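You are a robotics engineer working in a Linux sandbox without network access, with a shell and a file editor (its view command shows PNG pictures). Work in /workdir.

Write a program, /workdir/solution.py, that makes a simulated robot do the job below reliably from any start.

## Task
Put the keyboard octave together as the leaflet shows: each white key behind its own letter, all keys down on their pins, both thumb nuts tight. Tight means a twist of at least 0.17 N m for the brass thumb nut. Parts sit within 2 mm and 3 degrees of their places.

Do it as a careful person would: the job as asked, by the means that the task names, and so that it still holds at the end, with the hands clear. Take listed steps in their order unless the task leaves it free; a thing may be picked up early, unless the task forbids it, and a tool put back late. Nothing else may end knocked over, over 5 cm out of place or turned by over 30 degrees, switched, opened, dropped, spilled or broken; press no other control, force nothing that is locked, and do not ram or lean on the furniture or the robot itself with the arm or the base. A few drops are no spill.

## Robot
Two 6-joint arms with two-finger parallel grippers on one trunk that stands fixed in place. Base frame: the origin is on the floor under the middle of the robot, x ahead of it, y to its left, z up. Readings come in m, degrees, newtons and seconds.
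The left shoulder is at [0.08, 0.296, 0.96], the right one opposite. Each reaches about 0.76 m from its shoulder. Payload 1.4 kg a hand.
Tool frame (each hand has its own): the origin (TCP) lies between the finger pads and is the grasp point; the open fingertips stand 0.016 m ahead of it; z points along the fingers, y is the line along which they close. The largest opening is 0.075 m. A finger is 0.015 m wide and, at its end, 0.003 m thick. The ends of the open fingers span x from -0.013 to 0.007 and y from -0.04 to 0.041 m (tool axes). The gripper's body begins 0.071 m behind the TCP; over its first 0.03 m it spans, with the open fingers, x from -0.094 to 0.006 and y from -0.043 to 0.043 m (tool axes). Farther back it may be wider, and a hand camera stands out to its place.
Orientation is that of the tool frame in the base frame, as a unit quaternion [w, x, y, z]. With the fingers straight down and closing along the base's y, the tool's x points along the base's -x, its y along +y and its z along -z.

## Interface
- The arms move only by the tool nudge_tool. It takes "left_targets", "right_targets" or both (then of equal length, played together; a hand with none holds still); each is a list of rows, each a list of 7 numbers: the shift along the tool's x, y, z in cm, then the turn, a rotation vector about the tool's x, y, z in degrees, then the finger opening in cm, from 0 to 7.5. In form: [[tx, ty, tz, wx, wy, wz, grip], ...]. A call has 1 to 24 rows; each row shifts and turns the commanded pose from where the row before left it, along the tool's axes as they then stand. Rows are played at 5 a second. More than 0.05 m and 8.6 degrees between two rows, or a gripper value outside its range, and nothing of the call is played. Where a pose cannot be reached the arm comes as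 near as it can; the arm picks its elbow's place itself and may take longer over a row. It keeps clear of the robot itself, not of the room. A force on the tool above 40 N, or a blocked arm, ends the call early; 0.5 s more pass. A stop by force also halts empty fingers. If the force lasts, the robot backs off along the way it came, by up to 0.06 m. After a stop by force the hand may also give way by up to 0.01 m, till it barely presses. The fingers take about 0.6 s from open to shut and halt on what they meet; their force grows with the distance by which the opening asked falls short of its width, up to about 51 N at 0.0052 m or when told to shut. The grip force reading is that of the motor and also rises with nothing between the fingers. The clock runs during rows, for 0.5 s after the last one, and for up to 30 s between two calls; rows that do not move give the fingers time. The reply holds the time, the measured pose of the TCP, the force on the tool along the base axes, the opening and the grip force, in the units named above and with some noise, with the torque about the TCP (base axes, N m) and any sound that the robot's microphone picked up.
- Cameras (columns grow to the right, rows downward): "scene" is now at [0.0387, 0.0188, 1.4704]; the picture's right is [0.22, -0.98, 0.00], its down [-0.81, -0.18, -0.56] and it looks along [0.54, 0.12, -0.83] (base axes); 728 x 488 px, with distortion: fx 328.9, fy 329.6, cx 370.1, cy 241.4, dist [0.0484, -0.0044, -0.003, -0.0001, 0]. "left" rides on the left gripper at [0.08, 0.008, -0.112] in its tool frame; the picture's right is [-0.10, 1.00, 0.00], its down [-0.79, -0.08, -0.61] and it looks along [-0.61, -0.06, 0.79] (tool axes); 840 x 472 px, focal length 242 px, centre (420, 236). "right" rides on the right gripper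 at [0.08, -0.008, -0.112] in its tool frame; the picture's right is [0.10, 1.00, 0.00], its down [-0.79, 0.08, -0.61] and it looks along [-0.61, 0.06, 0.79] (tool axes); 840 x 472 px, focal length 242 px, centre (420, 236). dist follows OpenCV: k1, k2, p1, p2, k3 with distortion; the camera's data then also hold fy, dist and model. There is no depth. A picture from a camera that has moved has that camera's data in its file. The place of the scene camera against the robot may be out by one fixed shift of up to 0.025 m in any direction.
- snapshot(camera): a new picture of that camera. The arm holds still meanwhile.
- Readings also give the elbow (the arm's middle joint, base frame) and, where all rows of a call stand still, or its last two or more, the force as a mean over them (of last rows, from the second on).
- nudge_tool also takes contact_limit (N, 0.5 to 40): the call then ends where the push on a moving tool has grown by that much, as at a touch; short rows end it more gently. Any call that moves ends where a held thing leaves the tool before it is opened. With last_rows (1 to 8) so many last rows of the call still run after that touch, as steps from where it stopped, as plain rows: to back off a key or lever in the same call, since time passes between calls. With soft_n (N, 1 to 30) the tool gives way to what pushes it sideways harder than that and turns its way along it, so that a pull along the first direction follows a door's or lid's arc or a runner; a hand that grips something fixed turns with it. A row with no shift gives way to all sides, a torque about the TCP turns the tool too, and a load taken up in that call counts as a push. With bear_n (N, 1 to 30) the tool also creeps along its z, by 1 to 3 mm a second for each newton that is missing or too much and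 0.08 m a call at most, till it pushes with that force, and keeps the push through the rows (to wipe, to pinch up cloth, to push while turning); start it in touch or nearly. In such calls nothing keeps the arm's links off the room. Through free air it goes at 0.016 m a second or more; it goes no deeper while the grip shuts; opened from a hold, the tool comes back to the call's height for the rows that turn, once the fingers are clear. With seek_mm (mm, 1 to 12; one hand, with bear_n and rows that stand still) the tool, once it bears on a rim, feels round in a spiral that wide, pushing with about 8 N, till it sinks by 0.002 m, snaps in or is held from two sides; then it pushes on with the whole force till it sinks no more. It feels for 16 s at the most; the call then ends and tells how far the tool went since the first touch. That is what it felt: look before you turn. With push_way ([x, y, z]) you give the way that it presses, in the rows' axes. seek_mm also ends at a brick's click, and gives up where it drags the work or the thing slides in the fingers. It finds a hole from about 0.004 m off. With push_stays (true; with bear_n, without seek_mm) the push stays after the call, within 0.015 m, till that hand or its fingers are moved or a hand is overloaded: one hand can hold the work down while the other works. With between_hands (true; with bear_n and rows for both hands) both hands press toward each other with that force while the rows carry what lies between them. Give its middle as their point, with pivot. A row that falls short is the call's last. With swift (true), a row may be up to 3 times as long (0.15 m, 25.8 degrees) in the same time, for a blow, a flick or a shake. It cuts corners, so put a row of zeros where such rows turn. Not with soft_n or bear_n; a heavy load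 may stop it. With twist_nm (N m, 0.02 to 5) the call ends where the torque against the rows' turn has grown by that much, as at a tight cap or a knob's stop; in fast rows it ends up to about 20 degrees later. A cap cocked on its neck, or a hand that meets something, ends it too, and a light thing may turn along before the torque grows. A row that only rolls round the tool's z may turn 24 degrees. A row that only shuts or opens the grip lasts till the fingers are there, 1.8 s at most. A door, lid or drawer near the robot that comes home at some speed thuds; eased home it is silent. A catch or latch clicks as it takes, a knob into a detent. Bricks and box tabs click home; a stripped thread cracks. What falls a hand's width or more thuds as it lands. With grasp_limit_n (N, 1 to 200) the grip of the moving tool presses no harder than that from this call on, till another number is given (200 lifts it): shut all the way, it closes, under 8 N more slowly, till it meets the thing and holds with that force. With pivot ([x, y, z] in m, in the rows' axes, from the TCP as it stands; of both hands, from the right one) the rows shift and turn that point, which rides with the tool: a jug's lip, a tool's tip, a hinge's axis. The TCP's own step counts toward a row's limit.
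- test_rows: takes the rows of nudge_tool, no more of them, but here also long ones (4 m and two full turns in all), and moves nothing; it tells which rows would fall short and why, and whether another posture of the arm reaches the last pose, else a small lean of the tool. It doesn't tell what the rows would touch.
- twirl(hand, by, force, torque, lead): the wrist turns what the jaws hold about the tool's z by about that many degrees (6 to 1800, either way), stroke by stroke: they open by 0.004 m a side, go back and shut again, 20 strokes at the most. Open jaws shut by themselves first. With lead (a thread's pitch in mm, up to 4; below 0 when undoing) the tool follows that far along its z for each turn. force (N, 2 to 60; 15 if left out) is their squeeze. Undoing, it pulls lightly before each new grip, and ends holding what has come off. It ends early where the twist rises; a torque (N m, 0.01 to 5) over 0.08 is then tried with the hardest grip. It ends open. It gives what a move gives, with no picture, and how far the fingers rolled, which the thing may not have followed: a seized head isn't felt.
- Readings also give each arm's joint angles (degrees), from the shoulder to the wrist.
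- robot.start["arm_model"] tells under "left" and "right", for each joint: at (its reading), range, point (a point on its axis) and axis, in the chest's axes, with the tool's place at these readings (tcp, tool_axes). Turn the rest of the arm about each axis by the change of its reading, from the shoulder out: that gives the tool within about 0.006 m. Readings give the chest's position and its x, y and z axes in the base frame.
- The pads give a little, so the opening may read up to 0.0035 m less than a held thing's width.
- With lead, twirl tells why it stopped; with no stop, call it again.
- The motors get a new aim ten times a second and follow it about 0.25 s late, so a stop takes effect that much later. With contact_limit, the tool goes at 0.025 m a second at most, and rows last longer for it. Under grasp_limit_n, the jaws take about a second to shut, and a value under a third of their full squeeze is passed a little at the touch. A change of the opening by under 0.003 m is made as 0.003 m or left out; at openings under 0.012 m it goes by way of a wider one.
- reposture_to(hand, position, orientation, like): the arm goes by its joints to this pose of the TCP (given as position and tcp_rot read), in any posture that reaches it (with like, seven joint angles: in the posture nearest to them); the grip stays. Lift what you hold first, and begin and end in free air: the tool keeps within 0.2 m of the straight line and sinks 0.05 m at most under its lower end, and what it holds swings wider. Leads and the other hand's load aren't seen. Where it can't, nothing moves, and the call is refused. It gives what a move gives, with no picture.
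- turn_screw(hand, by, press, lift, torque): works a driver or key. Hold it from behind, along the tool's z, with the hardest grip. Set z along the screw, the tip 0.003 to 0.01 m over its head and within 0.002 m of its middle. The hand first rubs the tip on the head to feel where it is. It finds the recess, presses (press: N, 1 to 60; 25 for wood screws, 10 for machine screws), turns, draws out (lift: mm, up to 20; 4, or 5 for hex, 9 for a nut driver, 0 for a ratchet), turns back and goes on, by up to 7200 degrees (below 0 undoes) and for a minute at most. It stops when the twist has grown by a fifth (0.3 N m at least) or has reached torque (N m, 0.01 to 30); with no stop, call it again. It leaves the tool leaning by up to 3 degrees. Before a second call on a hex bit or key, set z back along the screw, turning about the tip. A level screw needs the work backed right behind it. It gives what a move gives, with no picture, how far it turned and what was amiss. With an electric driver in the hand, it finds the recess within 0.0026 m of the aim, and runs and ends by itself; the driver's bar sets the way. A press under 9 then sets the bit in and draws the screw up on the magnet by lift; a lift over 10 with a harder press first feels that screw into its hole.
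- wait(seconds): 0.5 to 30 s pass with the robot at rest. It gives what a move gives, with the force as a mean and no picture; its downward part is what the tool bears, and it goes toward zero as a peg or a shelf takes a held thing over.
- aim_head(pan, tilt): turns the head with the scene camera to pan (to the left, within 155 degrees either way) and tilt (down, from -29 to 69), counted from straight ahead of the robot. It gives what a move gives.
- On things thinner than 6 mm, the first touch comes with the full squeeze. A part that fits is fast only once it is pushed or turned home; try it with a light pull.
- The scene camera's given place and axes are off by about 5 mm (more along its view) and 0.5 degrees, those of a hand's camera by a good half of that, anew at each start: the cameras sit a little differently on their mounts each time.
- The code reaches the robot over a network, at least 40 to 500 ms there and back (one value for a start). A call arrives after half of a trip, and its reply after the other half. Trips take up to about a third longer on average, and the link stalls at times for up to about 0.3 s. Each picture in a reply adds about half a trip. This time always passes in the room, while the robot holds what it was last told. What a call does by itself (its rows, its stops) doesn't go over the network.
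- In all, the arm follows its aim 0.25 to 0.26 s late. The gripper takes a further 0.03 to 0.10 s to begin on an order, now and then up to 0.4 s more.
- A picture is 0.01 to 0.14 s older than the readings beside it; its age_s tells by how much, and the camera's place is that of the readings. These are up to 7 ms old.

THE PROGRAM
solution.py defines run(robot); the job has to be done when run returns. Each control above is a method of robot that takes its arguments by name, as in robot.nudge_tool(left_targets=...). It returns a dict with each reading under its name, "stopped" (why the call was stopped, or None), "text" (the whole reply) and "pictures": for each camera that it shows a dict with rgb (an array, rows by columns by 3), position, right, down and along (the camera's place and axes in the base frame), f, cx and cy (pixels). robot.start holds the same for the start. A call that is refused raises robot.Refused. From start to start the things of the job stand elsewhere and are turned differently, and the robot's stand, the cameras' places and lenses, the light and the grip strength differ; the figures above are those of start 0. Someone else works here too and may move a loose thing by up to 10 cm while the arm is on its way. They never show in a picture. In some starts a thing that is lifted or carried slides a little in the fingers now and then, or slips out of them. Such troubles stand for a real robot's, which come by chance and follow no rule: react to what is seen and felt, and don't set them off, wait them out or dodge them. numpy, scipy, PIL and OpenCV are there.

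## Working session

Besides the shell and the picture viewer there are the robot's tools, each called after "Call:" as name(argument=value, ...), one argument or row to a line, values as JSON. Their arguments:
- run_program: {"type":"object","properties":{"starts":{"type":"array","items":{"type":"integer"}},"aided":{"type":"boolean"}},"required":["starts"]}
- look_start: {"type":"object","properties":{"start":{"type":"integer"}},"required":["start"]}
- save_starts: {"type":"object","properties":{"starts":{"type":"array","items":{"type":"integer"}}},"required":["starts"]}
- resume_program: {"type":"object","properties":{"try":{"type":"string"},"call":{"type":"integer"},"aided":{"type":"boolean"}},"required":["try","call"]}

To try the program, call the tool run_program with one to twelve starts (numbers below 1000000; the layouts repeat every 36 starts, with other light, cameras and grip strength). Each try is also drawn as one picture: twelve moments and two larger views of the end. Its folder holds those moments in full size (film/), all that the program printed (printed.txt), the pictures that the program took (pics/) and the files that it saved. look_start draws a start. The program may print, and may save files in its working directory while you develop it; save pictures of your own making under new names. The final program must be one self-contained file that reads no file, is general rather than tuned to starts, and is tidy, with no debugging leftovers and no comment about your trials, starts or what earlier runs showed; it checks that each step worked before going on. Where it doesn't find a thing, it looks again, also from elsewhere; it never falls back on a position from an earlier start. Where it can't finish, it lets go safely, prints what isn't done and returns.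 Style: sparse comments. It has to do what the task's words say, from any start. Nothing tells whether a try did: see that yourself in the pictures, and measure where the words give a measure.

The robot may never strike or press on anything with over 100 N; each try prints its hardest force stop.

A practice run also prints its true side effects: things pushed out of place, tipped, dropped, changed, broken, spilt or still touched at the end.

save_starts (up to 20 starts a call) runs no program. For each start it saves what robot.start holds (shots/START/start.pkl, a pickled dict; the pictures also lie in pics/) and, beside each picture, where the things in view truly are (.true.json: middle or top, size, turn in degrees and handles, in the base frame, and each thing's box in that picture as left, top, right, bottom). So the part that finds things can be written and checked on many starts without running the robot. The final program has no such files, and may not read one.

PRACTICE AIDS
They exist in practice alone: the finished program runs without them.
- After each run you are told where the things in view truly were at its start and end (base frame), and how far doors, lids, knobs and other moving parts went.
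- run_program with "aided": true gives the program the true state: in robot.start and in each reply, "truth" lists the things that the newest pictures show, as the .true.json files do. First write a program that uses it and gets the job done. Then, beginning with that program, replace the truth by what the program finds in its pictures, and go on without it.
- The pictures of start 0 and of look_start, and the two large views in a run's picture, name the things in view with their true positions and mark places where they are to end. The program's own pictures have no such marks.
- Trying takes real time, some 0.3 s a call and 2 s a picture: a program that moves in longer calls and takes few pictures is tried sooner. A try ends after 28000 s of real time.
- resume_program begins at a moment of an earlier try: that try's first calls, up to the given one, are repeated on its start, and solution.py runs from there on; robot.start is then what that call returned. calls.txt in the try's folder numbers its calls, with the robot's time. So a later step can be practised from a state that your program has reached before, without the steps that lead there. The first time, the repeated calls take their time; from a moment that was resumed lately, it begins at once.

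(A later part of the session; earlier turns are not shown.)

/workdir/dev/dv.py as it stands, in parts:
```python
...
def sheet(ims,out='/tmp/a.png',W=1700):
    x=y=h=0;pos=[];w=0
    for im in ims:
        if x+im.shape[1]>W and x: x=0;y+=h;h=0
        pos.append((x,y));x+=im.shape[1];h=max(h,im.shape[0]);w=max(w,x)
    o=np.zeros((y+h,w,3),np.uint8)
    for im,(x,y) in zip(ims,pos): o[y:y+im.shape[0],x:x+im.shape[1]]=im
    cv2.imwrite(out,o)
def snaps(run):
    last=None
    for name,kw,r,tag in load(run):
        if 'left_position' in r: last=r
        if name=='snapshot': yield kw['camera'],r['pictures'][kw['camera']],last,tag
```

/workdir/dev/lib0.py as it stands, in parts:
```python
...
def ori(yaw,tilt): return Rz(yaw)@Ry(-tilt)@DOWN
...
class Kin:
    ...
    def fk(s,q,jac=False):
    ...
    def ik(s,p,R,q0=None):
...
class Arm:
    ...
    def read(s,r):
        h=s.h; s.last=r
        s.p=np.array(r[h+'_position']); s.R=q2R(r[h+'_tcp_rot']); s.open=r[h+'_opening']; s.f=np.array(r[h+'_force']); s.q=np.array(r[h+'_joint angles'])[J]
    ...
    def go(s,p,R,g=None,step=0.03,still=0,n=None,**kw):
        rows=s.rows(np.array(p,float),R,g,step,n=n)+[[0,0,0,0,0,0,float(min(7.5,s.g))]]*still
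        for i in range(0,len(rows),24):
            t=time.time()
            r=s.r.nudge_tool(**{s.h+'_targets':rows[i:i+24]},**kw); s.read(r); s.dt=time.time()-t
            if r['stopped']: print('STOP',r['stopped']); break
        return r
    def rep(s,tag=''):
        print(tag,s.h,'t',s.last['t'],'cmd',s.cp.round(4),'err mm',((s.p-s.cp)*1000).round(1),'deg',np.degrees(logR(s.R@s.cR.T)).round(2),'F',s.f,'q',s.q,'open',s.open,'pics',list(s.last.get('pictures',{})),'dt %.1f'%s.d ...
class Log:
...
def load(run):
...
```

```bash
cd /workdir; cat dev/lib0.py; cat dev/dv.py; cat dev/cal_frame.py; cat solution.py
```

```text
import numpy as np, time, pickle, os
from scipy.spatial.transform import Rotation as Rot
def q2R(q): return Rot.from_quat([q[1],q[2],q[3],q[0]]).as_matrix()
def R2q(R):
    q=Rot.from_matrix(R).as_quat(); return [q[3],q[0],q[1],q[2]]
def rv(v): return Rot.from_rotvec(v).as_matrix()
def logR(R): return Rot.from_matrix(R).as_rotvec()
def Rz(a): return rv([0,0,np.radians(a)])
def Ry(a): return rv([0,np.radians(a),0])
def Rx(a): return rv([np.radians(a),0,0])
DOWN=np.diag([-1.,1,-1])
def ori(yaw,tilt): return Rz(yaw)@Ry(-tilt)@DOWN
J=[0,1,3,4,5,6]
class Kin:
    def __init__(s,m,chest):
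        s.at=np.array(m['at'])[J]; s.rng=np.array(m['range'])[J]
        s.pt=np.array(m['point'])[J]+chest; s.ax=np.array(m['axis'],float)[J]; s.ax/=np.linalg.norm(s.ax,axis=1)[:,None]
        s.tcp=np.array(m['tcp'])+chest
        u,_,vt=np.linalg.svd(np.array(m['tool_axes']).T); s.R=u@vt
    def fk(s,q,jac=False):
        R=np.eye(3);t=np.zeros(3);A=[];P=[]
        for i in range(6):
            A.append(R@s.ax[i]);P.append(R@s.pt[i]+t)
            r=rv(s.ax[i]*np.radians(q[i]-s.at[i])); t=t+R@(s.pt[i]-r@s.pt[i]); R=R@r
        p=R@s.tcp+t
        if jac:
            A=np.array(A);P=np.array(P)
            return p,R@s.R,np.vstack([np.cross(A,p-P).T,A.T])
        return p,R@s.R
    def ik(s,p,R,q0=None):
        q=np.array(s.at if q0 is None else q0,float)
        for i in range(60):
            pp,RR,Jm=s.fk(q,True)
            e=np.r_[p-pp,0.2*logR(R@RR.T)]; Jm[3:]*=0.2
            if np.linalg.norm(e)<1e-5: break
            d=np.linalg.solve(Jm.T@Jm+1e-5*np.eye(6),Jm.T@e); d*=min(1,0.4/np.abs(d).max())
            q=np.clip(q+np.degrees(d),s.rng[:,0],s.rng[:,1])
        return q,np.linalg.norm(e)
class Arm:
    def __init__(s,robot,h):
        s.r=robot;s.h=h;st=robot.start
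        s.kin=Kin(st['arm_model'][h],np.array(st['chest position'])) if 'arm_model' in st else None
        s.read(st); s.cp=s.p.copy(); s.cR=s.R.copy(); s.g=s.open*100
    def read(s,r):
        h=s.h; s.last=r
        s.p=np.array(r[h+'_position']); s.R=q2R(r[h+'_tcp_rot']); s.open=r[h+'_opening']; s.f=np.array(r[h+'_force']); s.q=np.array(r[h+'_joint angles'])[J]
    def rows(s,p,R,g=None,step=0.03,astep=7,n=None):
        if g is not None: s.g=g
        g=min(7.5,s.g)
        w=logR(s.cR.T@R); d=p-s.cp
        if n is None: n=int(max(1,np.ceil(np.linalg.norm(d)/step),np.ceil(np.degrees(np.linalg.norm(w))/astep)))
        out=[]
        for i in range(n):
            out.append([*(100*s.cR.T@d/n),*np.degrees(w/n),g]); s.cR=s.cR@rv(w/n)
        s.cp=np.array(p,float); s.cR=R.copy()
        return [[float(x) for x in r] for r in out]
    def go(s,p,R,g=None,step=0.03,still=0,n=None,**kw):
        rows=s.rows(np.array(p,float),R,g,step,n=n)+[[0,0,0,0,0,0,float(min(7.5,s.g))]]*still
        for i in range(0,len(rows),24):
            t=time.time()
            r=s.r.nudge_tool(**{s.h+'_targets':rows[i:i+24]},**kw); s.read(r); s.dt=time.time()-t
            if r['stopped']: print('STOP',r['stopped']); break
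        return r
    def rep(s,tag=''):
        print(tag,s.h,'t',s.last['t'],'cmd',s.cp.round(4),'err mm',((s.p-s.cp)*1000).round(1),'deg',np.degrees(logR(s.R@s.cR.T)).round(2),'F',s.f,'q',s.q,'open',s.open,'pics',list(s.last.get('pictures',{})),'dt %.1f'%s.dt)
class Log:
    def __init__(s,robot):
        s.robot=robot; s.start=robot.start; s.Refused=robot.Refused; s.f=open('log.pkl','wb'); s.tag=''; s.put('start',{},robot.start)
    def put(s,name,kw,r):
        d={k:v for k,v in r.items() if k!='pictures'}
        d['pictures']={c:{k:v for k,v in p.items() if k!='rgb'} for c,p in r.get('pictures',{}).items()}
        pickle.dump((name,kw,d,s.tag),s.f); s.f.flush()
    def __getattr__(s,name):
        fn=getattr(s.robot,name)
        def call(**kw):
            r=fn(**kw); s.put(name,kw,r); return r
        return call
def load(run):
    import glob,cv2
    d=glob.glob('/workdir/runs/%03d_*'%run)[0] if isinstance(run,int) else run
    f=open(d+'/log.pkl','rb'); out=[]
    while True:
        try: out.append(pickle.load(f))
        except Exception: break
    files={c:sorted(glob.glob(d+'/pics/*_%s.png'%c),key=lambda x:int(os.path.basename(x).split('_')[0])) for c in('left','right','scene')}
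    for e in out:
        for c,p in e[2]['pictures'].items():
            p['file']=files[c].pop(0) if files[c] else None
    return out
import sys,glob,os,pickle,json,time
sys.path.insert(0,'/workdir/dev')
for _f in sorted(glob.glob('/workdir/src/*.py')): exec(compile(open(_f).read(),_f,'exec'))
from lib0 import load,q2R
np.set_printoptions(suppress=True,linewidth=220,precision=2)
def pic(p):
    d=dict(p); d['rgb']=cv2.imread(p['file'])[:,:,::-1].copy(); return d
def campose(p): return pose(np.array(p['position'])*1000,Rotation.from_matrix(np.array([p['right'],p['down'],p['along']]).T).as_matrix())
def toolpose(r,h): return pose(np.array(r[h+'_position'])*1000,q2R(r[h+'_tcp_rot']))
def tw(t):
    v=twist(t); v[3:]=np.degrees(v[3:]); return v
def draw(edges,sc=3,box=None,flip=True,pad=15):
    v=edges.view; uv=edges.uv
    if box is None:
        lo=np.maximum(uv.min(0)-pad,0).astype(int); hi=np.minimum(uv.max(0)+pad,v.size).astype(int)
    else: lo,hi=np.array(box[:2]),np.array(box[2:])
    im=cv2.resize(v.rgb[lo[1]:hi[1],lo[0]:hi[0],::-1],None,fx=sc,fy=sc,interpolation=cv2.INTER_CUBIC).copy()
    m=edges.misses() if hasattr(edges,'target') else np.zeros(len(uv)); tr=getattr(edges,'trust',np.ones(len(uv)))
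    for p,n,e,t in zip(uv,edges.normal,m,tr):
        q=(p+0.5-lo)*sc-0.5; a=n[::-1]*[1,-1]*sc*0.5
        col=(255,120,0) if t<0.08 else (0,255,0) if abs(e)<0.5 else (0,255,255) if abs(e)<1 else (0,0,255)
        cv2.line(im,tuple(np.round((q-a)*16).astype(int)),tuple(np.round((q+a)*16).astype(int)),col,1,cv2.LINE_AA,4)
    return im[::-1,::-1].copy() if flip else im
def sheet(ims,out='/tmp/a.png',W=1700):
    x=y=h=0;pos=[];w=0
    for im in ims:
        if x+im.shape[1]>W and x: x=0;y+=h;h=0
        pos.append((x,y));x+=im.shape[1];h=max(h,im.shape[0]);w=max(w,x)
    o=np.zeros((y+h,w,3),np.uint8)
    for im,(x,y) in zip(ims,pos): o[y:y+im.shape[0],x:x+im.shape[1]]=im
    cv2.imwrite(out,o)
def snaps(run):
    last=None
    for name,kw,r,tag in load(run):
        if 'left_position' in r: last=r
        if name=='snapshot': yield kw['camera'],r['pictures'][kw['camera']],last,tag
exec(open('/workdir/dev/dv.py').read())
P=dict(a=90.7,h=17.6,xd=-78.7,pw=23.7,rd=8.0,ft=4,fw=83,f0=-57.3,f1=-35.6,m0=-6.8,m1=10.9,r0=49.8,r1=81.9,xp=-46.6,xm=2.4,xr=60.6,rp=1.5,xw=-45.5,yw=98.7,rw=3.5,xs=75.7,ys=98.5,rs=3.0,ft2=4,ft3=4)
for i in range(12): P['y%d'%i]=82.95-14.22*(i+.5) if i<5 else 11.85-13.543*(i-4.5)
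for i in (1,3,6,8,10): P['ym%d'%i]=P['y%d'%i]
P['pw2']=23.7
def frame(p):
    s=Shape(); h=p['h']; z=h+p['ft']
    s.box(-p['a'],p['a'],-114,114,0,h)
    for n,t in zip('fmr',('ft','ft2','ft3')): s.box(p[n+'0'],p[n+'1'],-p['fw'],p['fw'],h,h+p[t])
    for i in range(7): s.ring(p['xd'],(3-i)*p['pw'],h,p['rd'],20); s.rod(p['xp'],(3-i)*p['pw2'],z+1,z+7,p['rp'])
    for i in range(12): s.rod(p['xr'],p['y%d'%i],z+1,z+20,p['rp'])
    for i in (1,3,6,8,10): s.rod(p['xm'],p['ym%d'%i],z+1,z+7,p['rp'])
    for k in (1,-1): s.rod(p['xw'],k*p['yw'],h+1,h+12,p['rw'],8); s.rod(p['xs'],k*p['ys'],h+1,h+42,p['rs'],8)
    return s
def hand(op):
    s=Shape()
    for k in(1,-1):
        s.solid([(x,k*(op/2+y),z) for x,y,z in [(7,0,16),(7,2,16),(-9,0,12),(-9,2,12),(7,7,-8),(7,2,-65),(7,24,-52),(7,24,-75),(-70,2,-60),(-70,24,-60)]])
    s.block(-94,10,-60,60,-200,-62)
    return s
if __name__=='__main__':
    F=Node(shift(405,125,740),frame(P)); out=[]
    corr=untwist(np.r_[-55,5,-5,0,0,0]); drot=pose(axes=rot(np.radians([-4,-2.5,1.6])))
    scenes=[]
    for h,p,r,tag in snaps(5):
        c=campose(p); tl=toolpose(r,h)
        c2=corr@c; c2[:3,:3]=drot[:3,:3]@c2[:3,:3]
        cam=Node(c2,sigma=spread(10,5)); v=View(pic(p),cam); g=Node(inv(c)@tl,hand(r[h+'_opening']*1000),cam,margin=4)
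        d,sc=best_shift(slope_maps(v,2),Edges(v,[F],[g]),30)
        cam.local=cam.local@pose(axes=rot([d[1]/242,-d[0]/242,0]))
        S=(v,[F],[g]); e=fit([S],(10,8,5,3,2,1.5))
        if F.score>0.5: scenes.append(S); out.append((tag,p,r,cam))
        
    keys=list(P)
    for it in range(12):
        F.shape=frame(P); N=np.eye(len(keys)+1)*1e-2; b=np.zeros(len(keys)+1); var=[frame({**P,k:P[k]+0.01}) for k in keys]; ss=[]
        for S in scenes[:60:8]+scenes[60:98]:
            e=fit([S],(2,1.5))[0]; m=e.misses(); w=e.trust/(1+(m/0.5)**2)**2; Jc=e.jacobian([S[0].camera]); eye=apply(inv(F.world),S[0].camera.world[:3,3])
            Jp=np.stack([((e.view.pixels(apply(F.world,s.edges(eye)[0][e.index]))-e.uv)*e.normal).sum(1)/0.01 for s in var]+[e.polarity],1)
            A=Jc.T@(Jc*w[:,None]); B=Jc.T@(Jp*w[:,None]); Ai=np.linalg.inv(A)
            N+=Jp.T@(Jp*w[:,None])-B.T@Ai@B; b+=Jp.T@(w*m)-B.T@Ai@(Jc.T@(w*m)); ss.append(F.score)
        d=np.linalg.solve(N,b)
        for k,x in zip(keys,d): P[k]+=1.3*x
        if it in(8,11): print(np.mean(ss),'bias',d[-1],{k:round(float(v),2) for k,v in P.items()})
    pickle.dump([(t,p,r,c.local) for t,p,r,c in out],open('/tmp/poses5.pkl','wb'))
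    sheet([draw(fit([scenes[i]],(1.5,))[0],3) for i in(3,60,66,75)])
import sys; sys.path.insert(0,'/workdir/dev')
from lib0 import *
np.set_printoptions(suppress=True,linewidth=200,precision=3)
def run(robot):
    robot=Log(robot)
    L=Arm(robot,'left'); R=Arm(robot,'right')
    off=np.array([-0.7,-2.6,3.2,-5.7,-2.5,1.5])
    def shot(a,tag): robot.tag=tag; return robot.snapshot(camera=a.h)
    def goL(p,o,g=None,it=0,step=0.03):
        q,e=L.kin.ik(np.array(p),o,L.q+off)
        if e>1e-3: print('unreachable',p)
        q=q-off; qc=q.copy()
        L.go(*L.kin.fk(qc),g,step=step)
        for i in range(it):
            qc+=0.8*(q-L.kin.ik(L.p,L.R,L.q)[0]); L.go(*L.kin.fk(qc),step=0.005)
    def goR(p,o,g=None):
        q,e=R.kin.ik(np.array(p),o,R.q)
        if e>1e-3: print('R unreachable',p)
        R.go(p,o,g)
    goR([0.25,-0.40,0.96],ori(0,0))
    rng=np.random.default_rng(0)
    for c in ([0.52,0.35],[0.34,0.37],[0.28,0.15]):
        for i in range(12):
            p=np.array([c[0]+rng.uniform(0,0.06),c[1]+rng.uniform(-.07,.07),rng.uniform(0.83,0.87)]); o=ori(rng.uniform(-70,70),rng.uniform(-10,30))
            q,e=L.kin.ik(p,o,L.q)
            if e>1e-4 or q[2]<20: continue
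            goL(p,o); shot(L,'parts')
    goL([0.35,0.3,0.95],ori(0,0))
    for c in ([0.44,0.0],[0.50,-0.10],[0.33,-0.12],[0.44,-0.2]):
        for i in range(14):
            p=np.array([c[0]+rng.uniform(0,0.06),c[1]+rng.uniform(-.06,.06),rng.uniform(0.85,0.89)]); o=ori(rng.uniform(-50,80),rng.uniform(-10,30))
            q,e=R.kin.ik(p,o,R.q)
            if e>1e-4 or q[2]<20: continue
            goR(p,o); shot(R,'parts')
    goR([0.36,-0.12,0.95],ori(60,30))
    goL([0.42,0.04,0.92],ori(0,0),2.0); shot(R,'fingers'); shot(L,'fingers')
    goL([0.42,0.04,0.92],ori(30,0),2.0); shot(R,'fingers')
    goL([0.42,0.04,0.92],ori(-50,0),2.0); shot(R,'fingers')
    for name,c,yaw,tilt,z,g in [('A',[0.518,0.304],-1,10,0.764,3.0),('black',[0.29,-0.04],-1,0,0.772,3.5),('cheek',[0.499,-0.044],-4,30,0.765,4.5)]:
        goR([0.25,-0.35,0.96],ori(0,0))
        o=ori(yaw,tilt)
        goL([*c,0.90],o,g); goL([*c,z+0.03],o,it=2); shot(L,name); goL([*c,z],o,it=2,step=0.008); shot(L,name)
        r=L.go(L.cp,L.cR,0,still=6,grasp_limit_n=25); print(name,r['left_opening'],r['left_grip_force']); shot(L,name)
        goL([*c,0.90],o,step=0.015); shot(L,name)
        goL([0.45,0.02,0.95],o); goL([0.45,0.02,0.95],Rx(-65)@o)
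        goR([0.36,-0.10,0.93],ori(30,40)); shot(R,name)
        goR([0.47,-0.075,0.955],ori(20,50)); shot(R,name)
        goR([0.55,-0.075,0.955],ori(20,50)); shot(R,name); shot(L,name)
        goR([0.25,-0.35,0.96],ori(0,0))
        goL([0.45,0.02,0.95],o); goL([*c,0.90],o); goL([*c,z+0.03],o,it=2); goL([*c,z+0.001],o,it=2,step=0.008)
        L.go(L.cp,L.cR,g,still=5); goL([*c,0.90],o,step=0.015)
    goL([0.44,0.27,0.90],ori(0,10),0); goL([0.44,0.26,0.768],ori(0,10),it=2,step=0.01); shot(L,'push')
    for y in np.arange(0.25,0.185,-0.01): goL([0.44,y,0.768],ori(0,10),step=0.004); L.rep('push'); 
    shot(L,'push'); goL([0.44,0.25,0.768],ori(0,10)); goL([0.44,0.25,0.9],ori(0,10)); shot(L,'push')
```

View /workdir/start0/pics/000_scene.png

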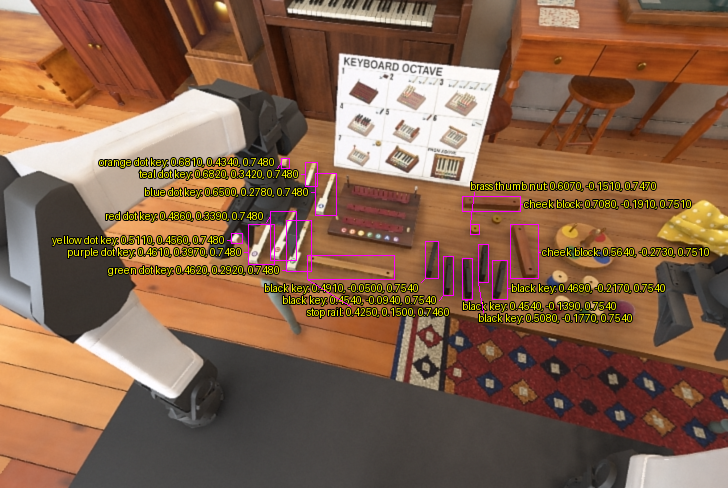

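```bash
cd /workdir; cat > /tmp/s.py <<'E'
exec(open('/workdir/dev/dv.py').read())
L=list(snaps(7))
for i,(h,p,r,tag) in enumerate(L): print(i,h,tag,np.round(r[h+'_position'],3),os.path.basename(p['file']))
ims=[]
for i in range(0,33,3):
    im=cv2.imread(L[i][1]['file'])[::-1,::-1]; im=cv2.resize(im,None,fx=.66,fy=.66,interpolation=cv2.INTER_AREA); cv2.putText(im,str(i),(5,25),0,0.8,(0,255,255),2); ims.append(im)
sheet(ims)
E
python3 /tmp/s.py; ls pics; cat shots/5/pics/*scene.true.json | head -c 1500
```

```text
0 left parts [0.54 0.32 0.83] 004_left.png
1 left parts [0.56 0.36 0.83] 006_left.png
2 left parts [0.56 0.29 0.86] 009_left.png
3 left parts [0.52 0.4  0.85] 011_left.png
4 left parts [0.51 0.3  0.84] 013_left.png
5 left parts [0.53 0.42 0.86] 016_left.png
6 left parts [0.55 0.34 0.83] 018_left.png
7 left parts [0.52 0.35 0.85] 020_left.png
8 left parts [0.54 0.33 0.85] 023_left.png
9 left parts [0.55 0.31 0.83] 025_left.png
10 left parts [0.36 0.33 0.83] 027_left.png
11 left parts [0.37 0.33 0.87] 030_left.png
12 left parts [0.36 0.42 0.84] 032_left.png
13 left parts [0.36 0.39 0.86] 034_left.png
14 left parts [0.37 0.37 0.85] 037_left.png
15 left parts [0.37 0.4  0.86] 039_left.png
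16 left parts [0.39 0.44 0.83] 042_left.png
17 left parts [0.39 0.32 0.86] 044_left.png
18 left parts [0.36 0.34 0.86] 046_left.png
19 left parts [0.37 0.36 0.86] 049_left.png
20 left parts [0.37 0.31 0.85] 051_left.png
21 left parts [0.36 0.43 0.83] 054_left.png
22 left parts [0.29 0.15 0.87] 056_left.png
23 left parts [0.29 0.21 0.84] 059_left.png
24 left parts [0.3  0.16 0.86] 061_left.png
25 left parts [0.29 0.2  0.85] 063_left.png
26 left parts [0.3  0.18 0.87] 066_left.png
27 left parts [0.33 0.1  0.86] 068_left.png
28 left parts [0.28 0.14 0.84] 070_left.png
29 left parts [0.31 0.22 0.83] 073_left.png
30 left parts [0.29 0.15 0.85] 075_left.png
31 left parts [0.28 0.14 0.86] 077_left.png
32 left parts [0.29 0.23 0.84] 080_left.png
33 left parts [0.32 0.18 0.87] 082_left.png
34 right parts [ 0.5  -0.03  0.86] 086_right.png
35 right parts [ 0.45 -0.01  0.88] 088_right.png
36 right parts [0.45 0.   0.88] 091_right.png
37 right parts [ 0.47 -0.06  0.89] 094_right.png
38 right parts [ 0.46 -0.04  0.88] 096_right.png
39 right parts [0.48 0.06 0.86] 099_right.png
40 right parts [0.46 0.05 0.85] 101_right.png
41 right parts [ 0.49 -0.04  0.86] 104_right.png
42 right parts [ 0.47 -0.04  0.87] 106_right.png
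43 right parts [0.46 0.06 0.89] 108_right.png
44 right parts [ 0.53 -0.12  0.9 ] 111_right.png
45 right parts [ 0.52 -0.07  0.84] 113_right.png
46 right parts [ 0.54 -0.05  0.86] 115_right.png
47 right parts [ 0.56 -0.06  0.88] 117_right.png
48 right parts [ 0.53 -0.07  0.87] 120_right.png
49 right parts [ 0.54 -0.15  0.87] 122_right.png
50 right parts [ 0.53 -0.15  0.88] 124_right.png
51 right parts [ 0.51 -0.11  0.89] 126_right.png
52 right parts [ 0.51 -0.07  0.86] 129_right.png
53 right parts [ 0.37 -0.13  0.88] 131_right.png
54 right parts [ 0.35 -0.16  0.88] 133_right.png
55 right parts [ 0.38 -0.16  0.87] 135_right.png
56 right parts [ 0.37 -0.09  0.88] 138_right.png
57 right parts [ 0.33 -0.1   0.88] 140_right.png
58 right parts [ 0.33 -0.15  0.87] 142_right.png
59 right parts [ 0.39 -0.16  0.88] 144_right.png
60 right parts [ 0.35 -0.1   0.88] 147_right.png
61 right parts [ 0.38 -0.11  0.87] 149_right.png
62 right parts [ 0.33 -0.11  0.85] 151_right.png
63 right parts [ 0.35 -0.14  0.86] 153_right.png
64 right parts [ 0.37 -0.17  0.87] 156_right.png
65 right parts [ 0.34 -0.15  0.89] 158_right.png
66 right parts [ 0.38 -0.13  0.87] 160_right.png
67 right parts [ 0.49 -0.17  0.88] 162_right.png
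68 right parts [ 0.45 -0.17  0.86] 165_right.png
69 right parts [ 0.45 -0.15  0.86] 167_right.png
70 right parts [ 0.49 -0.22  0.88] 169_right.png
71 right parts [ 0.5  -0.18  0.88] 171_right.png
72 right parts [ 0.5  -0.16  0.89] 173_right.png
73 right parts [ 0.47 -0.23  0.88] 176_right.png
74 right parts [ 0.47 -0.18  0.88] 178_right.png
75 right parts [ 0.46 -0.19  0.87] 180_right.png
76 right parts [ 0.47 -0.2   0.86] 182_right.png
77 right parts [ 0.48 -0.23  0.89] 184_right.png
78 right parts [ 0.49 -0.2   0.88] 187_right.png
79 right parts [ 0.48 -0.16  0.87] 189_right.png
80 right parts [ 0.47 -0.15  0.86] 191_right.png
81 right fingers [ 0.37 -0.12  0.95] 194_right.png
82 left fingers [0.41 0.06 0.92] 195_left.png
83 right fingers [ 0.37 -0.12  0.95] 198_right.png
84 right fingers [ 0.37 -0.12  0.95] 200_right.png
85 left A [0.51 0.31 0.79] 207_left.png
86 left A [0.51 0.31 0.77] 211_left.png
87 left A [0.51 0.3  0.77] 213_left.png
88 left A [0.5  0.31 0.88] 215_left.png
89 right A [ 0.36 -0.1   0.94] 220_right.png
90 right A [ 0.46 -0.08  0.95] 222_right.png
91 right A [ 0.55 -0.07  0.96] 224_right.png
92 left A [0.45 0.03 0.93] 225_left.png
93 left black [ 0.29 -0.03  0.8 ] 244_left.png
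94 left black [ 0.28 -0.03  0.77] 248_left.png
95 left black [ 0.28 -0.03  0.77] 251_left.png
96 left black [ 0.28 -0.02  0.88] 253_left.png
97 right black [ 0.36 -0.11  0.94] 257_right.png
98 right black [ 0.46 -0.08  0.95] 259_right.png
99 right black [ 0.55 -0.08  0.96] 261_right.png
100 left black [0.44 0.03 0.93] 262_left.png
101 left cheek [ 0.49 -0.04  0.78] 281_left.png
102 left cheek [ 0.48 -0.03  0.76] 285_left.png
103 left cheek [ 0.49 -0.03  0.76] 287_left.png
104 left cheek [ 0.48 -0.03  0.86] 289_left.png
105 right cheek [ 0.35 -0.1   0.94] 294_right.png
106 right cheek [ 0.46 -0.08  0.95] 296_right.png
107 right cheek [ 0.55 -0.07  0.96] 298_right.png
108 left cheek [0.45 0.03 0.93] 299_left.png
109 left push [0.43 0.27 0.76] 317_left.png
110 left push [0.42 0.23 0.77] 325_left.png
111 left push [0.43 0.27 0.89] 328_left.png
{"time_s": 0.0, "things": [{"name": "red dot key", "centre": [0.336, 0.336, 0.748], "size": [0.022, 0.15, 0.016], "yaw": -90.0, "tilt": 0, "foot_top_z": [0.74, 0.756], "box": [223, 223, 254, 294]}, {"name": "orange dot key", "centre": [0.522, 0.404, 0.748], "size": [0.022, 0.15, 0.016], "yaw": -94.0, "tilt": 0, "foot_top_z": [0.74, 0.756], "box": [219, 198, 233, 210]}, {"name": "yellow dot key", "centre": [0.323, 0.448, 0.748], "size": [0.022, 0.15, 0.016], "yaw": -84.0, "tilt": 0, "foot_top_z": [0.74, 0.756], "box": [169, 231, 201, 292]}, {"name": "green dot key", "centre": [0.323, 0.294, 0.748], "size": [0.023, 0.15, 0.016], "yaw": -91.0, "tilt": 0, "foot_top_z": [0.74, 0.756], "box": [241, 232, 272, 303]}, {"name": "teal dot key", "centre": [0.514, 0.349, 0.748], "size": [0.022, 0.15, 0.016], "yaw": -94.0, "tilt": 0, "foot_top_z": [0.74, 0.756], "box": [243, 181, 266, 217]}, {"name": "blue dot key", "centre": [0.518, 0.303, 0.748],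 "size": [0.022, 0.15, 0.016], "yaw": -91.0, "tilt": 0, "foot_top_z": [0.74, 0.756], "box": [264, 159, 288, 218]}, {"name": "purple dot key", "centre": [0.309, 0.396, 0.748], "size": [0.023, 0.15, 0.016], "yaw": -91.0, "tilt": 0, "foot_top_z": [0.74, 0.756], "box": [187, 231, 228, 302]}, {"name": "black key", "centre": [0.301, -0.04, 0.754], "size": [0.012, 0.103, 0.028], "yaw": -91.0, "tilt": 0, "foot_top_z": [0.74, 0.768], "box": [416, 274, 429, 327]}, {"name": "black key", "centre": [0.352, -0.076, 0.754], "size": [0.012, 0.103, 0.028], "yaw":
```

View /tmp/a.png

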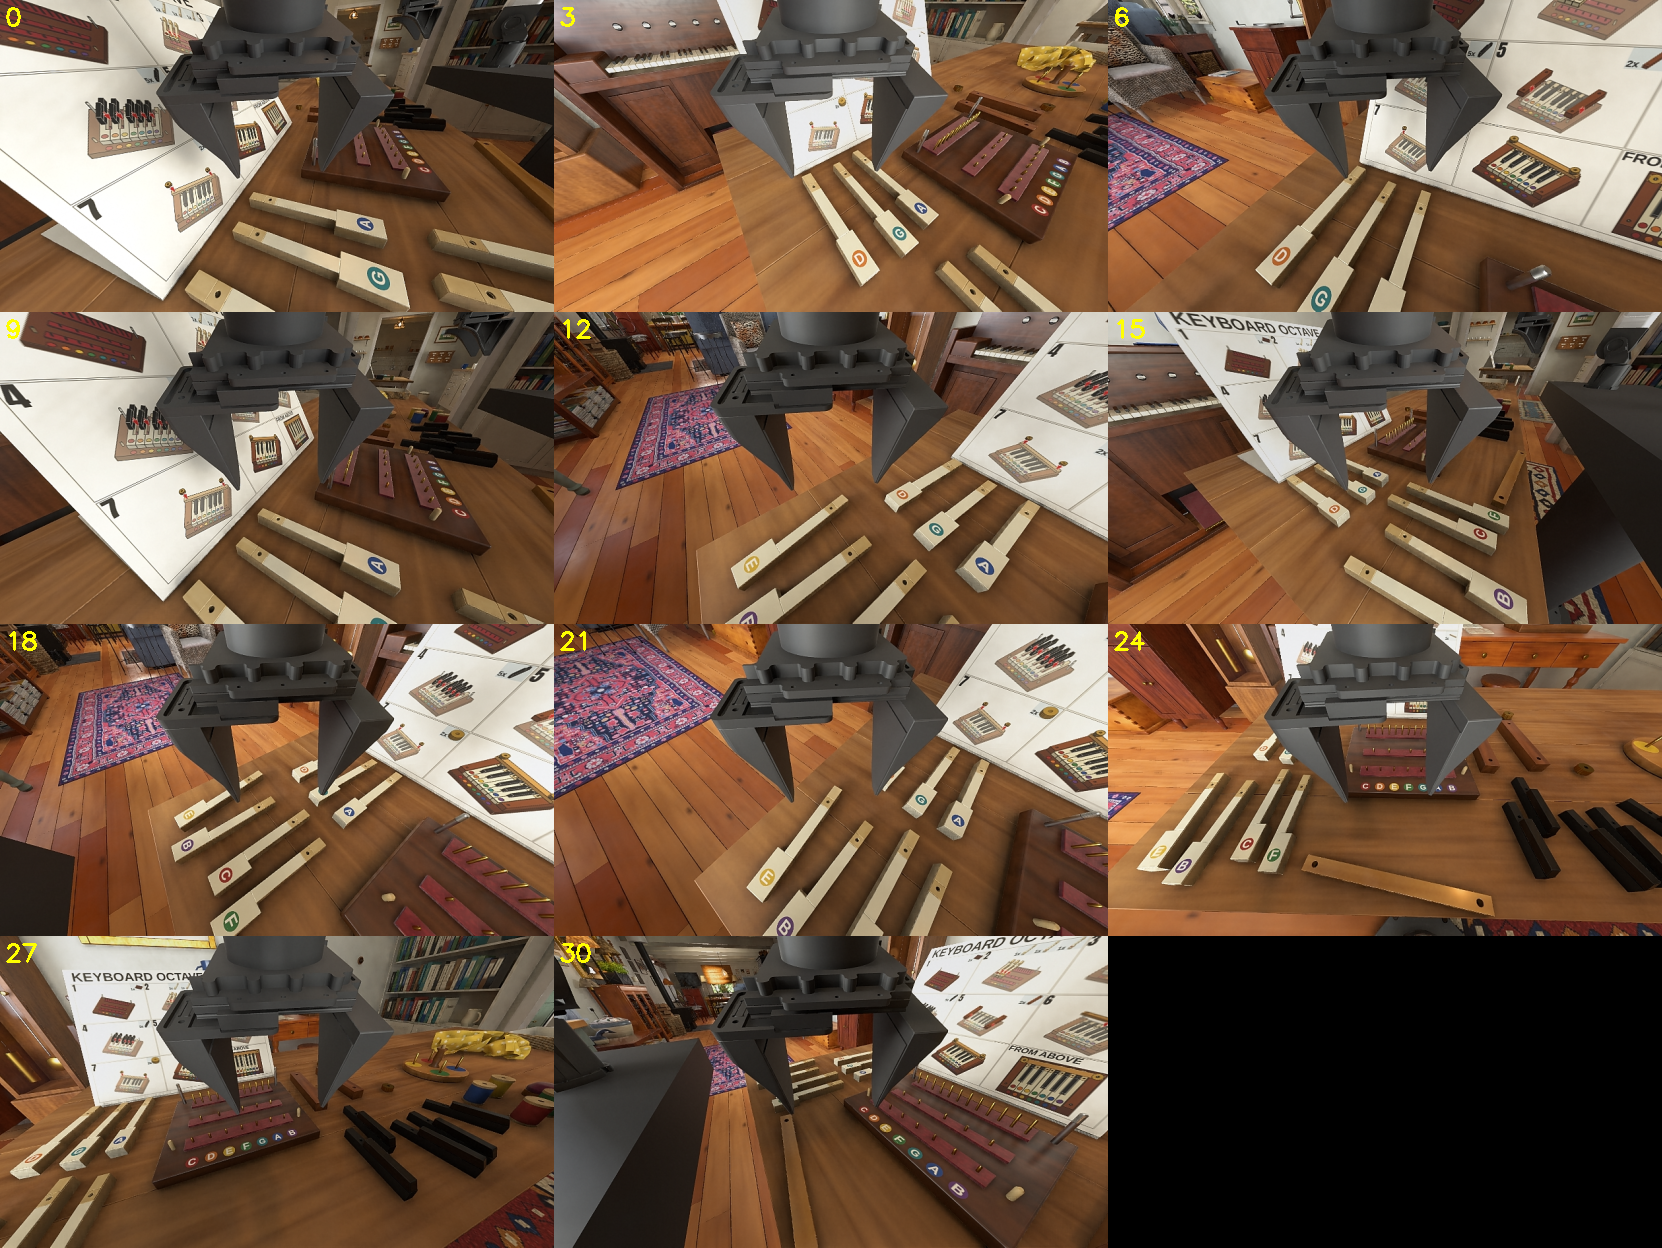

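```bash
cd /workdir; cat > /tmp/s.py <<'E'
exec(open('/workdir/dev/dv.py').read())
L=list(snaps(7))
ims=[]
def c(i,box,sc):
    im=cv2.imread(L[i][1]['file'])[::-1,::-1][box[1]:box[3],box[0]:box[2]]; im=cv2.resize(im,None,fx=sc,fy=sc,interpolation=cv2.INTER_CUBIC); cv2.putText(im,str(i),(5,25),0,0.8,(0,255,255),2); ims.append(im)
c(6,(560,60,840,340),2.8)
c(0,(270,270,660,472),2.3)
for i in (34,38,45,49,53,68):
    c(i,(100,120,740,472),0.87)
sheet(ims)
E
python3 /tmp/s.py
```

```text
(no output)
```

View /tmp/a.png

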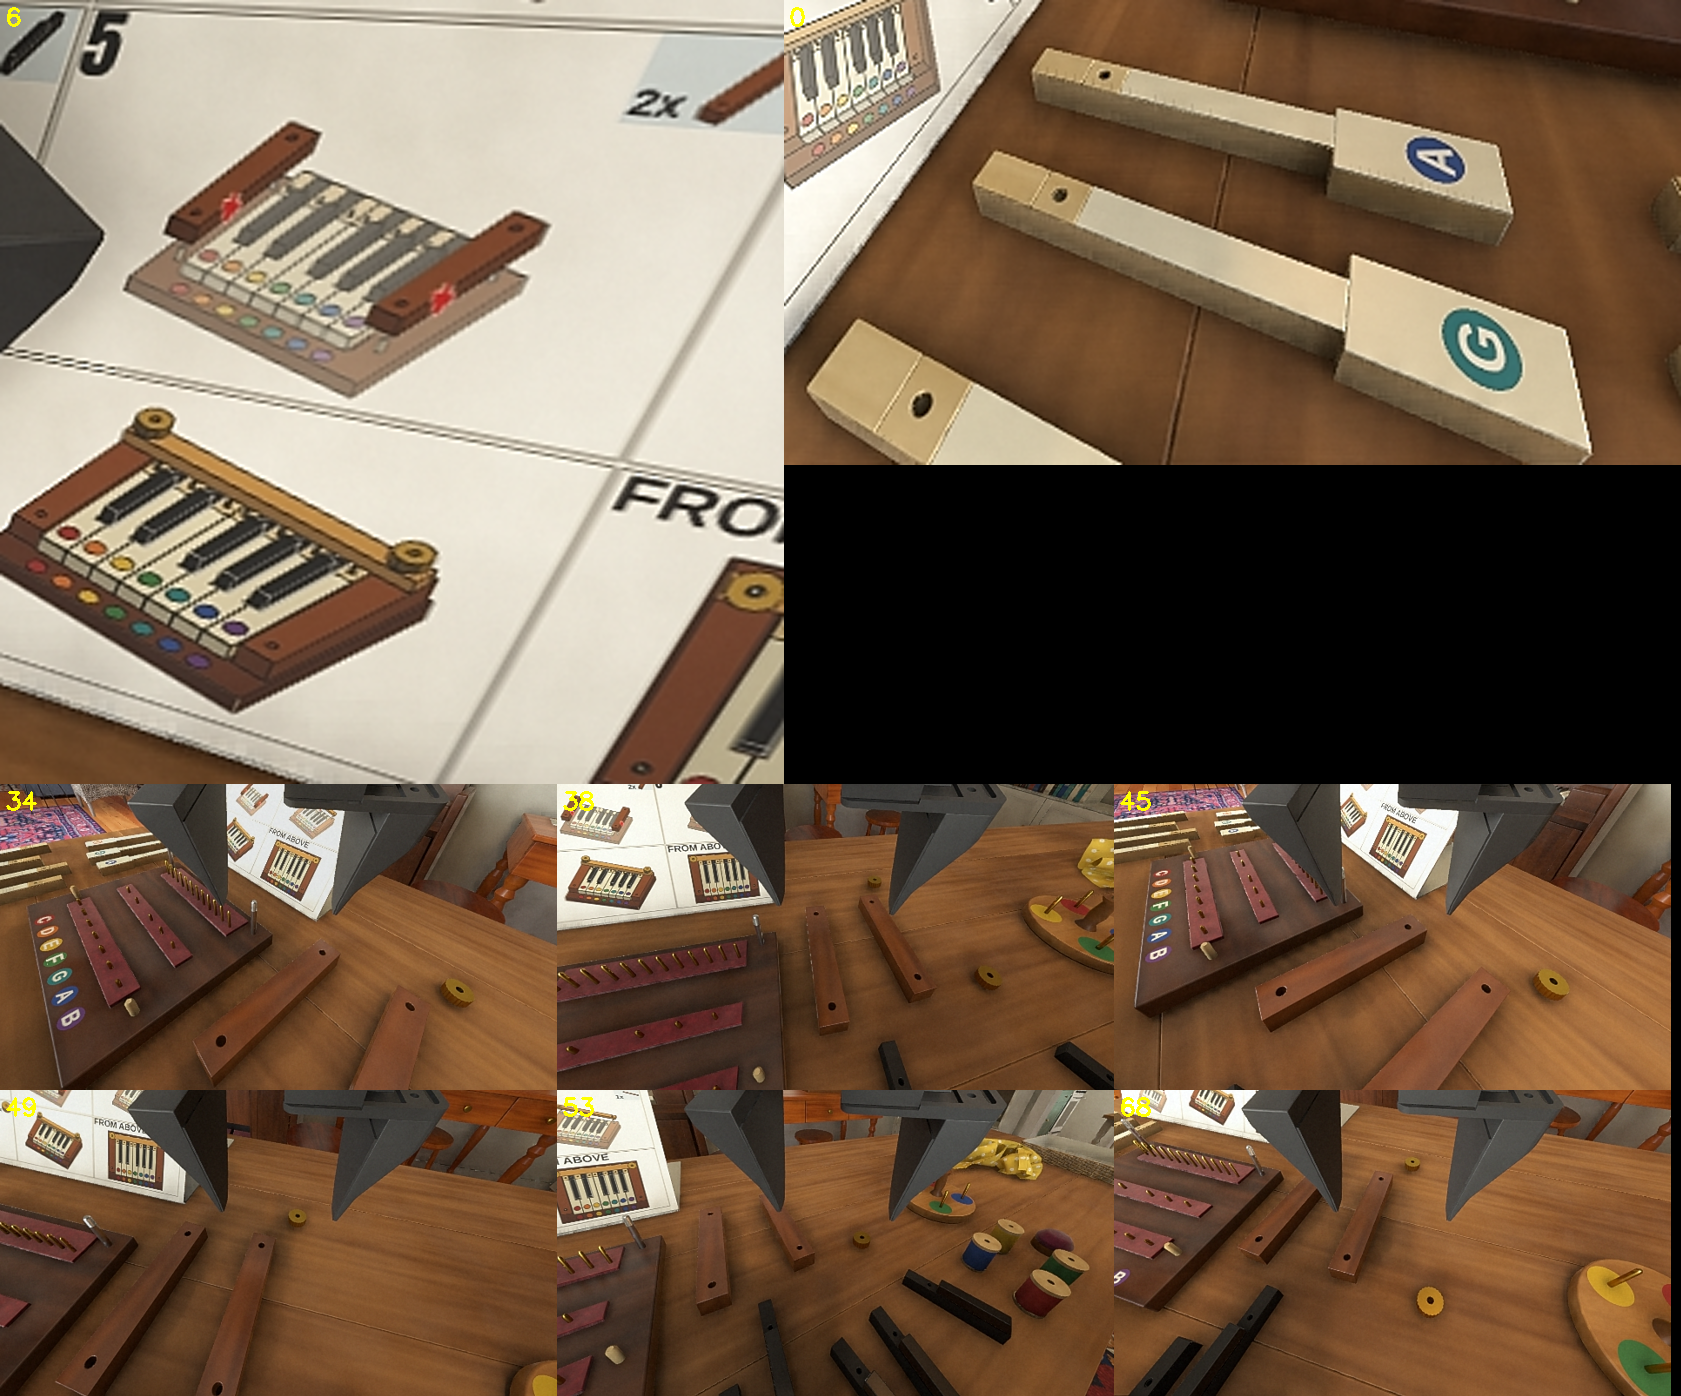

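```bash
cd /workdir; grep -l "key frame" shots/*/pics/*.true.json | wc -l; python3 - <<'E'
import json,glob
names={}
for f in glob.glob('/workdir/shots/*/pics/*.true.json'):
    for t in json.load(open(f))['things']:
        names.setdefault(t['name'],[]).append((f.split('/')[3],t))
for k,v in names.items(): print(k,len(v),v[0])
for s,t in names.get('key frame',[]): print(s,t)
E
cat > solution.py <<'E'
import sys; sys.path.insert(0,'/workdir/dev')
from lib0 import *
np.set_printoptions(suppress=True,linewidth=200,precision=3)
def run(robot):
    robot=Log(robot)
    L=Arm(robot,'left'); R=Arm(robot,'right')
    off=np.array([-0.7,-2.6,3.2,-5.7,-2.5,1.5])
    def shot(a,tag): robot.tag=tag; return robot.snapshot(camera=a.h)
    def goL(p,o,g=None,it=0,step=0.03):
        q,e=L.kin.ik(np.array(p),o,L.q+off)
        if e>1e-3: print('unreachable',p)
        q=q-off; qc=q.copy()
        L.go(*L.kin.fk(qc),g,step=step)
        for i in range(it):
            qc+=0.8*(q-L.kin.ik(L.p,L.R,L.q)[0]); L.go(*L.kin.fk(qc),step=0.005)
    R.go([0.36,-0.10,0.90],ori(45,10))
    goL([0.44,0.27,0.90],ori(0,10),0); goL([0.44,0.26,0.768],ori(0,10),it=2,step=0.01); shot(R,'push')
    for y in np.arange(0.25,0.14,-0.01): goL([0.44,y,0.768],ori(0,10),step=0.004); L.rep('push'); shot(R,'push')
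    goL([0.44,0.25,0.768],ori(0,10)); goL([0.44,0.25,0.9],ori(0,10)); shot(R,'push')
E
```

```text
3
red dot key 114 ('3', {'name': 'red dot key', 'centre': [0.453, 0.29, 0.748], 'size': [0.022, 0.15, 0.016], 'yaw': -99.0, 'tilt': 0, 'foot_top_z': [0.74, 0.756], 'box': [262, 221, 288, 273]})
orange dot key 114 ('3', {'name': 'orange dot key', 'centre': [0.687, 0.375, 0.748], 'size': [0.022, 0.15, 0.016], 'yaw': -100.0, 'tilt': 0, 'foot_top_z': [0.74, 0.756], 'box': [279, 156, 290, 174]})
yellow dot key 114 ('3', {'name': 'yellow dot key', 'centre': [0.508, 0.428, 0.748], 'size': [0.022, 0.15, 0.016], 'yaw': -65.0, 'tilt': 0, 'foot_top_z': [0.74, 0.756], 'box': [233, 233, 244, 248]})
green dot key 114 ('3', {'name': 'green dot key', 'centre': [0.48, 0.24, 0.748], 'size': [0.023, 0.15, 0.016], 'yaw': -90.0, 'tilt': 0, 'foot_top_z': [0.74, 0.756], 'box': [290, 215, 310, 266]})
teal dot key 111 ('3', {'name': 'teal dot key', 'centre': [0.752, 0.293, 0.748], 'size': [0.022, 0.15, 0.016], 'yaw': -82.0, 'tilt': 0, 'foot_top_z': [0.74, 0.756], 'box': [301, 145, 312, 183]})
blue dot key 114 ('3', {'name': 'blue dot key', 'centre': [0.674, 0.222, 0.748], 'size': [0.022, 0.15, 0.016], 'yaw': -95.0, 'tilt': 0, 'foot_top_z': [0.74, 0.756], 'box': [312, 165, 335, 207]})
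purple dot key 114 ('3', {'name': 'purple dot key', 'centre': [0.473, 0.347, 0.748], 'size': [0.023, 0.15, 0.016], 'yaw': -92.0, 'tilt': 0, 'foot_top_z': [0.74, 0.756], 'box': [246, 220, 275, 263]})
black key 570 ('3', {'name': 'black key', 'centre': [0.46, -0.075, 0.754], 'size': [0.012, 0.103, 0.028], 'yaw': -83.0, 'tilt': 0, 'foot_top_z': [0.74, 0.768], 'box': [417, 242, 426, 281]})
cheek block 228 ('3', {'name': 'cheek block', 'centre': [0.658, -0.095, 0.751], 'size': [0.027, 0.15, 0.022], 'yaw': -92.0, 'tilt': 0, 'foot_top_z': [0.74, 0.761], 'box': [428, 178, 440, 202]})
stop rail 114 ('3', {'name': 'stop rail', 'centre': [0.405, 0.091, 0.746], 'size': [0.222, 0.018, 0.012], 'yaw': -94.0, 'tilt': 0, 'foot_top_z': [0.74, 0.752], 'box': [309, 260, 398, 285]})
brass thumb nut 114 ('3', {'name': 'brass thumb nut', 'centre': [0.579, -0.265, 0.747], 'size': [0.024, 0.024, 0.014], 'yaw': -179.0, 'tilt': 0, 'foot_top_z': [0.74, 0.754], 'box': [497, 226, 501, 233]})
key frame 3 ('14', {'name': 'key frame', 'centre': [0.55, 0.02, 0.773], 'size': [0.228, 0.181, 0.066], 'yaw': -90.0, 'tilt': 0, 'foot_top_z': [0.74, 0.806], 'box': [306, 183, 407, 257]})
14 {'name': 'key frame', 'centre': [0.55, 0.02, 0.773], 'size': [0.228, 0.181, 0.066], 'yaw': -90.0, 'tilt': 0, 'foot_top_z': [0.74, 0.806], 'box': [306, 183, 407, 257]}
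14 {'name': 'key frame', 'centre': [0.55, 0.02, 0.773], 'size': [0.228, 0.181, 0.066], 'yaw': -90.0, 'tilt': 0, 'foot_top_z': [0.74, 0.806], 'box': [408, 216, 544, 302]}
14 {'name': 'key frame', 'centre': [0.55, 0.02, 0.773], 'size': [0.228, 0.181, 0.066], 'yaw': -90.0, 'tilt': 0, 'foot_top_z': [0.74, 0.806], 'box': [303, 216, 450, 310]}
```

Call:
run_program(
  starts=[5],
)

```text
start 5: the program ran to its end; ended at 26 s after 31 calls; force stops 0; side effects: none; picture: runs/008_start5/film.png
truly, at the start (base frame, m): red dot key middle [0.336, 0.336, 0.748], turned -90.0 degrees; orange dot key middle [0.522, 0.404, 0.748], turned -94.0 degrees; yellow dot key middle [0.323, 0.448, 0.748], turned -84.0 degrees; green dot key middle [0.323, 0.294, 0.748], turned -91.0 degrees; teal dot key middle [0.514, 0.349, 0.748], turned -94.0 degrees; blue dot key middle [0.518, 0.303, 0.748], turned -91.0 degrees; purple dot key middle [0.309, 0.396, 0.748], turned -91.0 degrees; black key middle [0.301, -0.04, 0.754], turned -91.0 degrees; black key middle [0.352, -0.076, 0.754], turned -94.0 degrees; black key middle [0.289, -0.133, 0.754], turned -79.0 degrees; black key middle [0.294, -0.173, 0.754], turned -89.0 degrees; black key middle [0.314, -0.253, 0.754], turned -67.0 degrees; cheek block middle [0.499, -0.044, 0.751], turned -94.0 degrees; cheek block middle [0.506, -0.134, 0.751], turned -89.0 degrees; stop rail middle [0.241, 0.147, 0.746], turned 80.0 degrees; brass thumb nut middle [0.432, -0.221, 0.747], turned -104.0 degrees
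truly, at the end (base frame, m): red dot key middle [0.336, 0.336, 0.748], turned -90.0 degrees; orange dot key middle [0.522, 0.404, 0.748], turned -94.0 degrees; yellow dot key middle [0.323, 0.448, 0.748], turned -84.0 degrees; green dot key middle [0.323, 0.294, 0.748], turned -91.0 degrees; teal dot key middle [0.514, 0.349, 0.748], turned -94.0 degrees; blue dot key middle [0.518, 0.303, 0.748], turned -91.0 degrees; purple dot key middle [0.309, 0.396, 0.748], turned -91.0 degrees; black key middle [0.301, -0.04, 0.754], turned -91.0 degrees; black key middle [0.352, -0.076, 0.754], turned -94.0 degrees; black key middle [0.289, -0.133, 0.754], turned -79.0 degrees; black key middle [0.294, -0.173, 0.754], turned -89.0 degrees; black key middle [0.314, -0.253, 0.754], turned -67.0 degrees; cheek block middle [0.499, -0.044, 0.751], turned -94.0 degrees; cheek block middle [0.506, -0.134, 0.751], turned -89.0 degrees; stop rail middle [0.241, 0.147, 0.746], turned 80.0 degrees; brass thumb nut middle [0.432, -0.221, 0.747], turned -104.0 degrees
push left t 10.1 cmd [0.429 0.255 0.764] err mm [-0.   2.4 -1.1] deg [-0.05 -0.27 -0.27] F [-0.8  1.7 -0.8] q [ 7.6 41.2 99.9 33.9 93.7  5. ] open 0.0 pics [] dt 0.5
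push left t 11.3 cmd [0.43  0.245 0.764] err mm [-0.9  2.1 -1. ] deg [-0.28 -0.18 -0.38] F [-2.8  1.9  0.2] q [ 9.  41.2 99.8 33.9 93.7  6.3] open 0.0 pics [] dt 0.5
push left t 12.6 cmd [0.43  0.236 0.764] err mm [-2.5  3.9 -0.8] deg [-0.17 -0.11 -0.13] F [-5.8  1.7  0.7] q [10.2 41.2 99.7 34.1 94.   7.7] open 0.0 pics [] dt 0.5
push left t 13.8 cmd [0.43  0.226 0.763] err mm [-2.7 12.5  1.6] deg [1.43 0.05 0.07] F [-6.2  5.  -0.4] q [11.  41.3 99.1 35.2 95.7  8.6] open 0.0 pics [] dt 0.7
push left t 15.1 cmd [0.43  0.216 0.763] err mm [-2.6 22.   2.3] deg [2.93 0.1  0.16] F [-6.4  6.5  0.7] q [11.8 41.6 98.5 35.9 97.5  9.3] open 0.0 pics [] dt 0.7
push left t 16.3 cmd [0.43  0.206 0.763] err mm [-3.  30.1  3.6] deg [5.   0.03 0.27] F [-6.   7.3  1.6] q [12.9 41.7 98.1 36.6 99.6 10.4] open 0.0 pics [] dt 0.7
push left t 17.6 cmd [0.43  0.197 0.763] err mm [-4.5 33.   6.4] deg [5.6  0.44 0.22] F [-5.9  9.4  2.4] q [ 14.2  41.9  97.2  38.  100.4  11.7] open 0.0 pics [] dt 0.9
push left t 18.9 cmd [0.43  0.187 0.763] err mm [-5.3 37.5  8.2] deg [6.2  0.75 0.16] F [-7.2  9.8  3.7] q [ 15.1  42.2  96.2  39.2 101.   12.5] open 0.0 pics [] dt 0.9
push left t 20.1 cmd [0.43  0.177 0.763] err mm [-5.7 40.9  9.8] deg [7.14 0.81 0.22] F [-6.5 10.1  4.7] q [ 16.5  42.6  95.4  40.2 102.1  13.8] open 0.0 pics [] dt 0.9
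push left t 21.4 cmd [0.43  0.167 0.763] err mm [-6.2 44.4 10.5] deg [7.98 0.88 0.29] F [-6.1 10.4  4.7] q [ 17.6  43.   94.5  41.1 102.9  15.1] open 0.0 pics [] dt 0.8
push left t 22.6 cmd [0.43  0.158 0.763] err mm [-6.9 47.9 11.9] deg [8.68 0.95 0.46] F [-5.1 11.   8.1] q [ 18.8  43.5  93.3  42.3 103.7  16.3] open 0.0 pics [] dt 0.8
```

```bash
cd /workdir; cat > /tmp/s.py <<'E'
exec(open('/workdir/dev/dv.py').read())
L=list(snaps(8))
ims=[]
def c(i,box,sc):
    im=cv2.imread(L[i][1]['file'])[::-1,::-1][box[1]:box[3],box[0]:box[2]]; im=cv2.resize(im,None,fx=sc,fy=sc,interpolation=cv2.INTER_CUBIC); cv2.putText(im,str(i),(5,25),0,0.8,(0,255,255),2); ims.append(im)
for i in (0,6,11,12):
    c(i,(200,120,640,400),1.5)
sheet(ims,W=1400)
E
python3 /tmp/s.py
```

```text
(no output)
```

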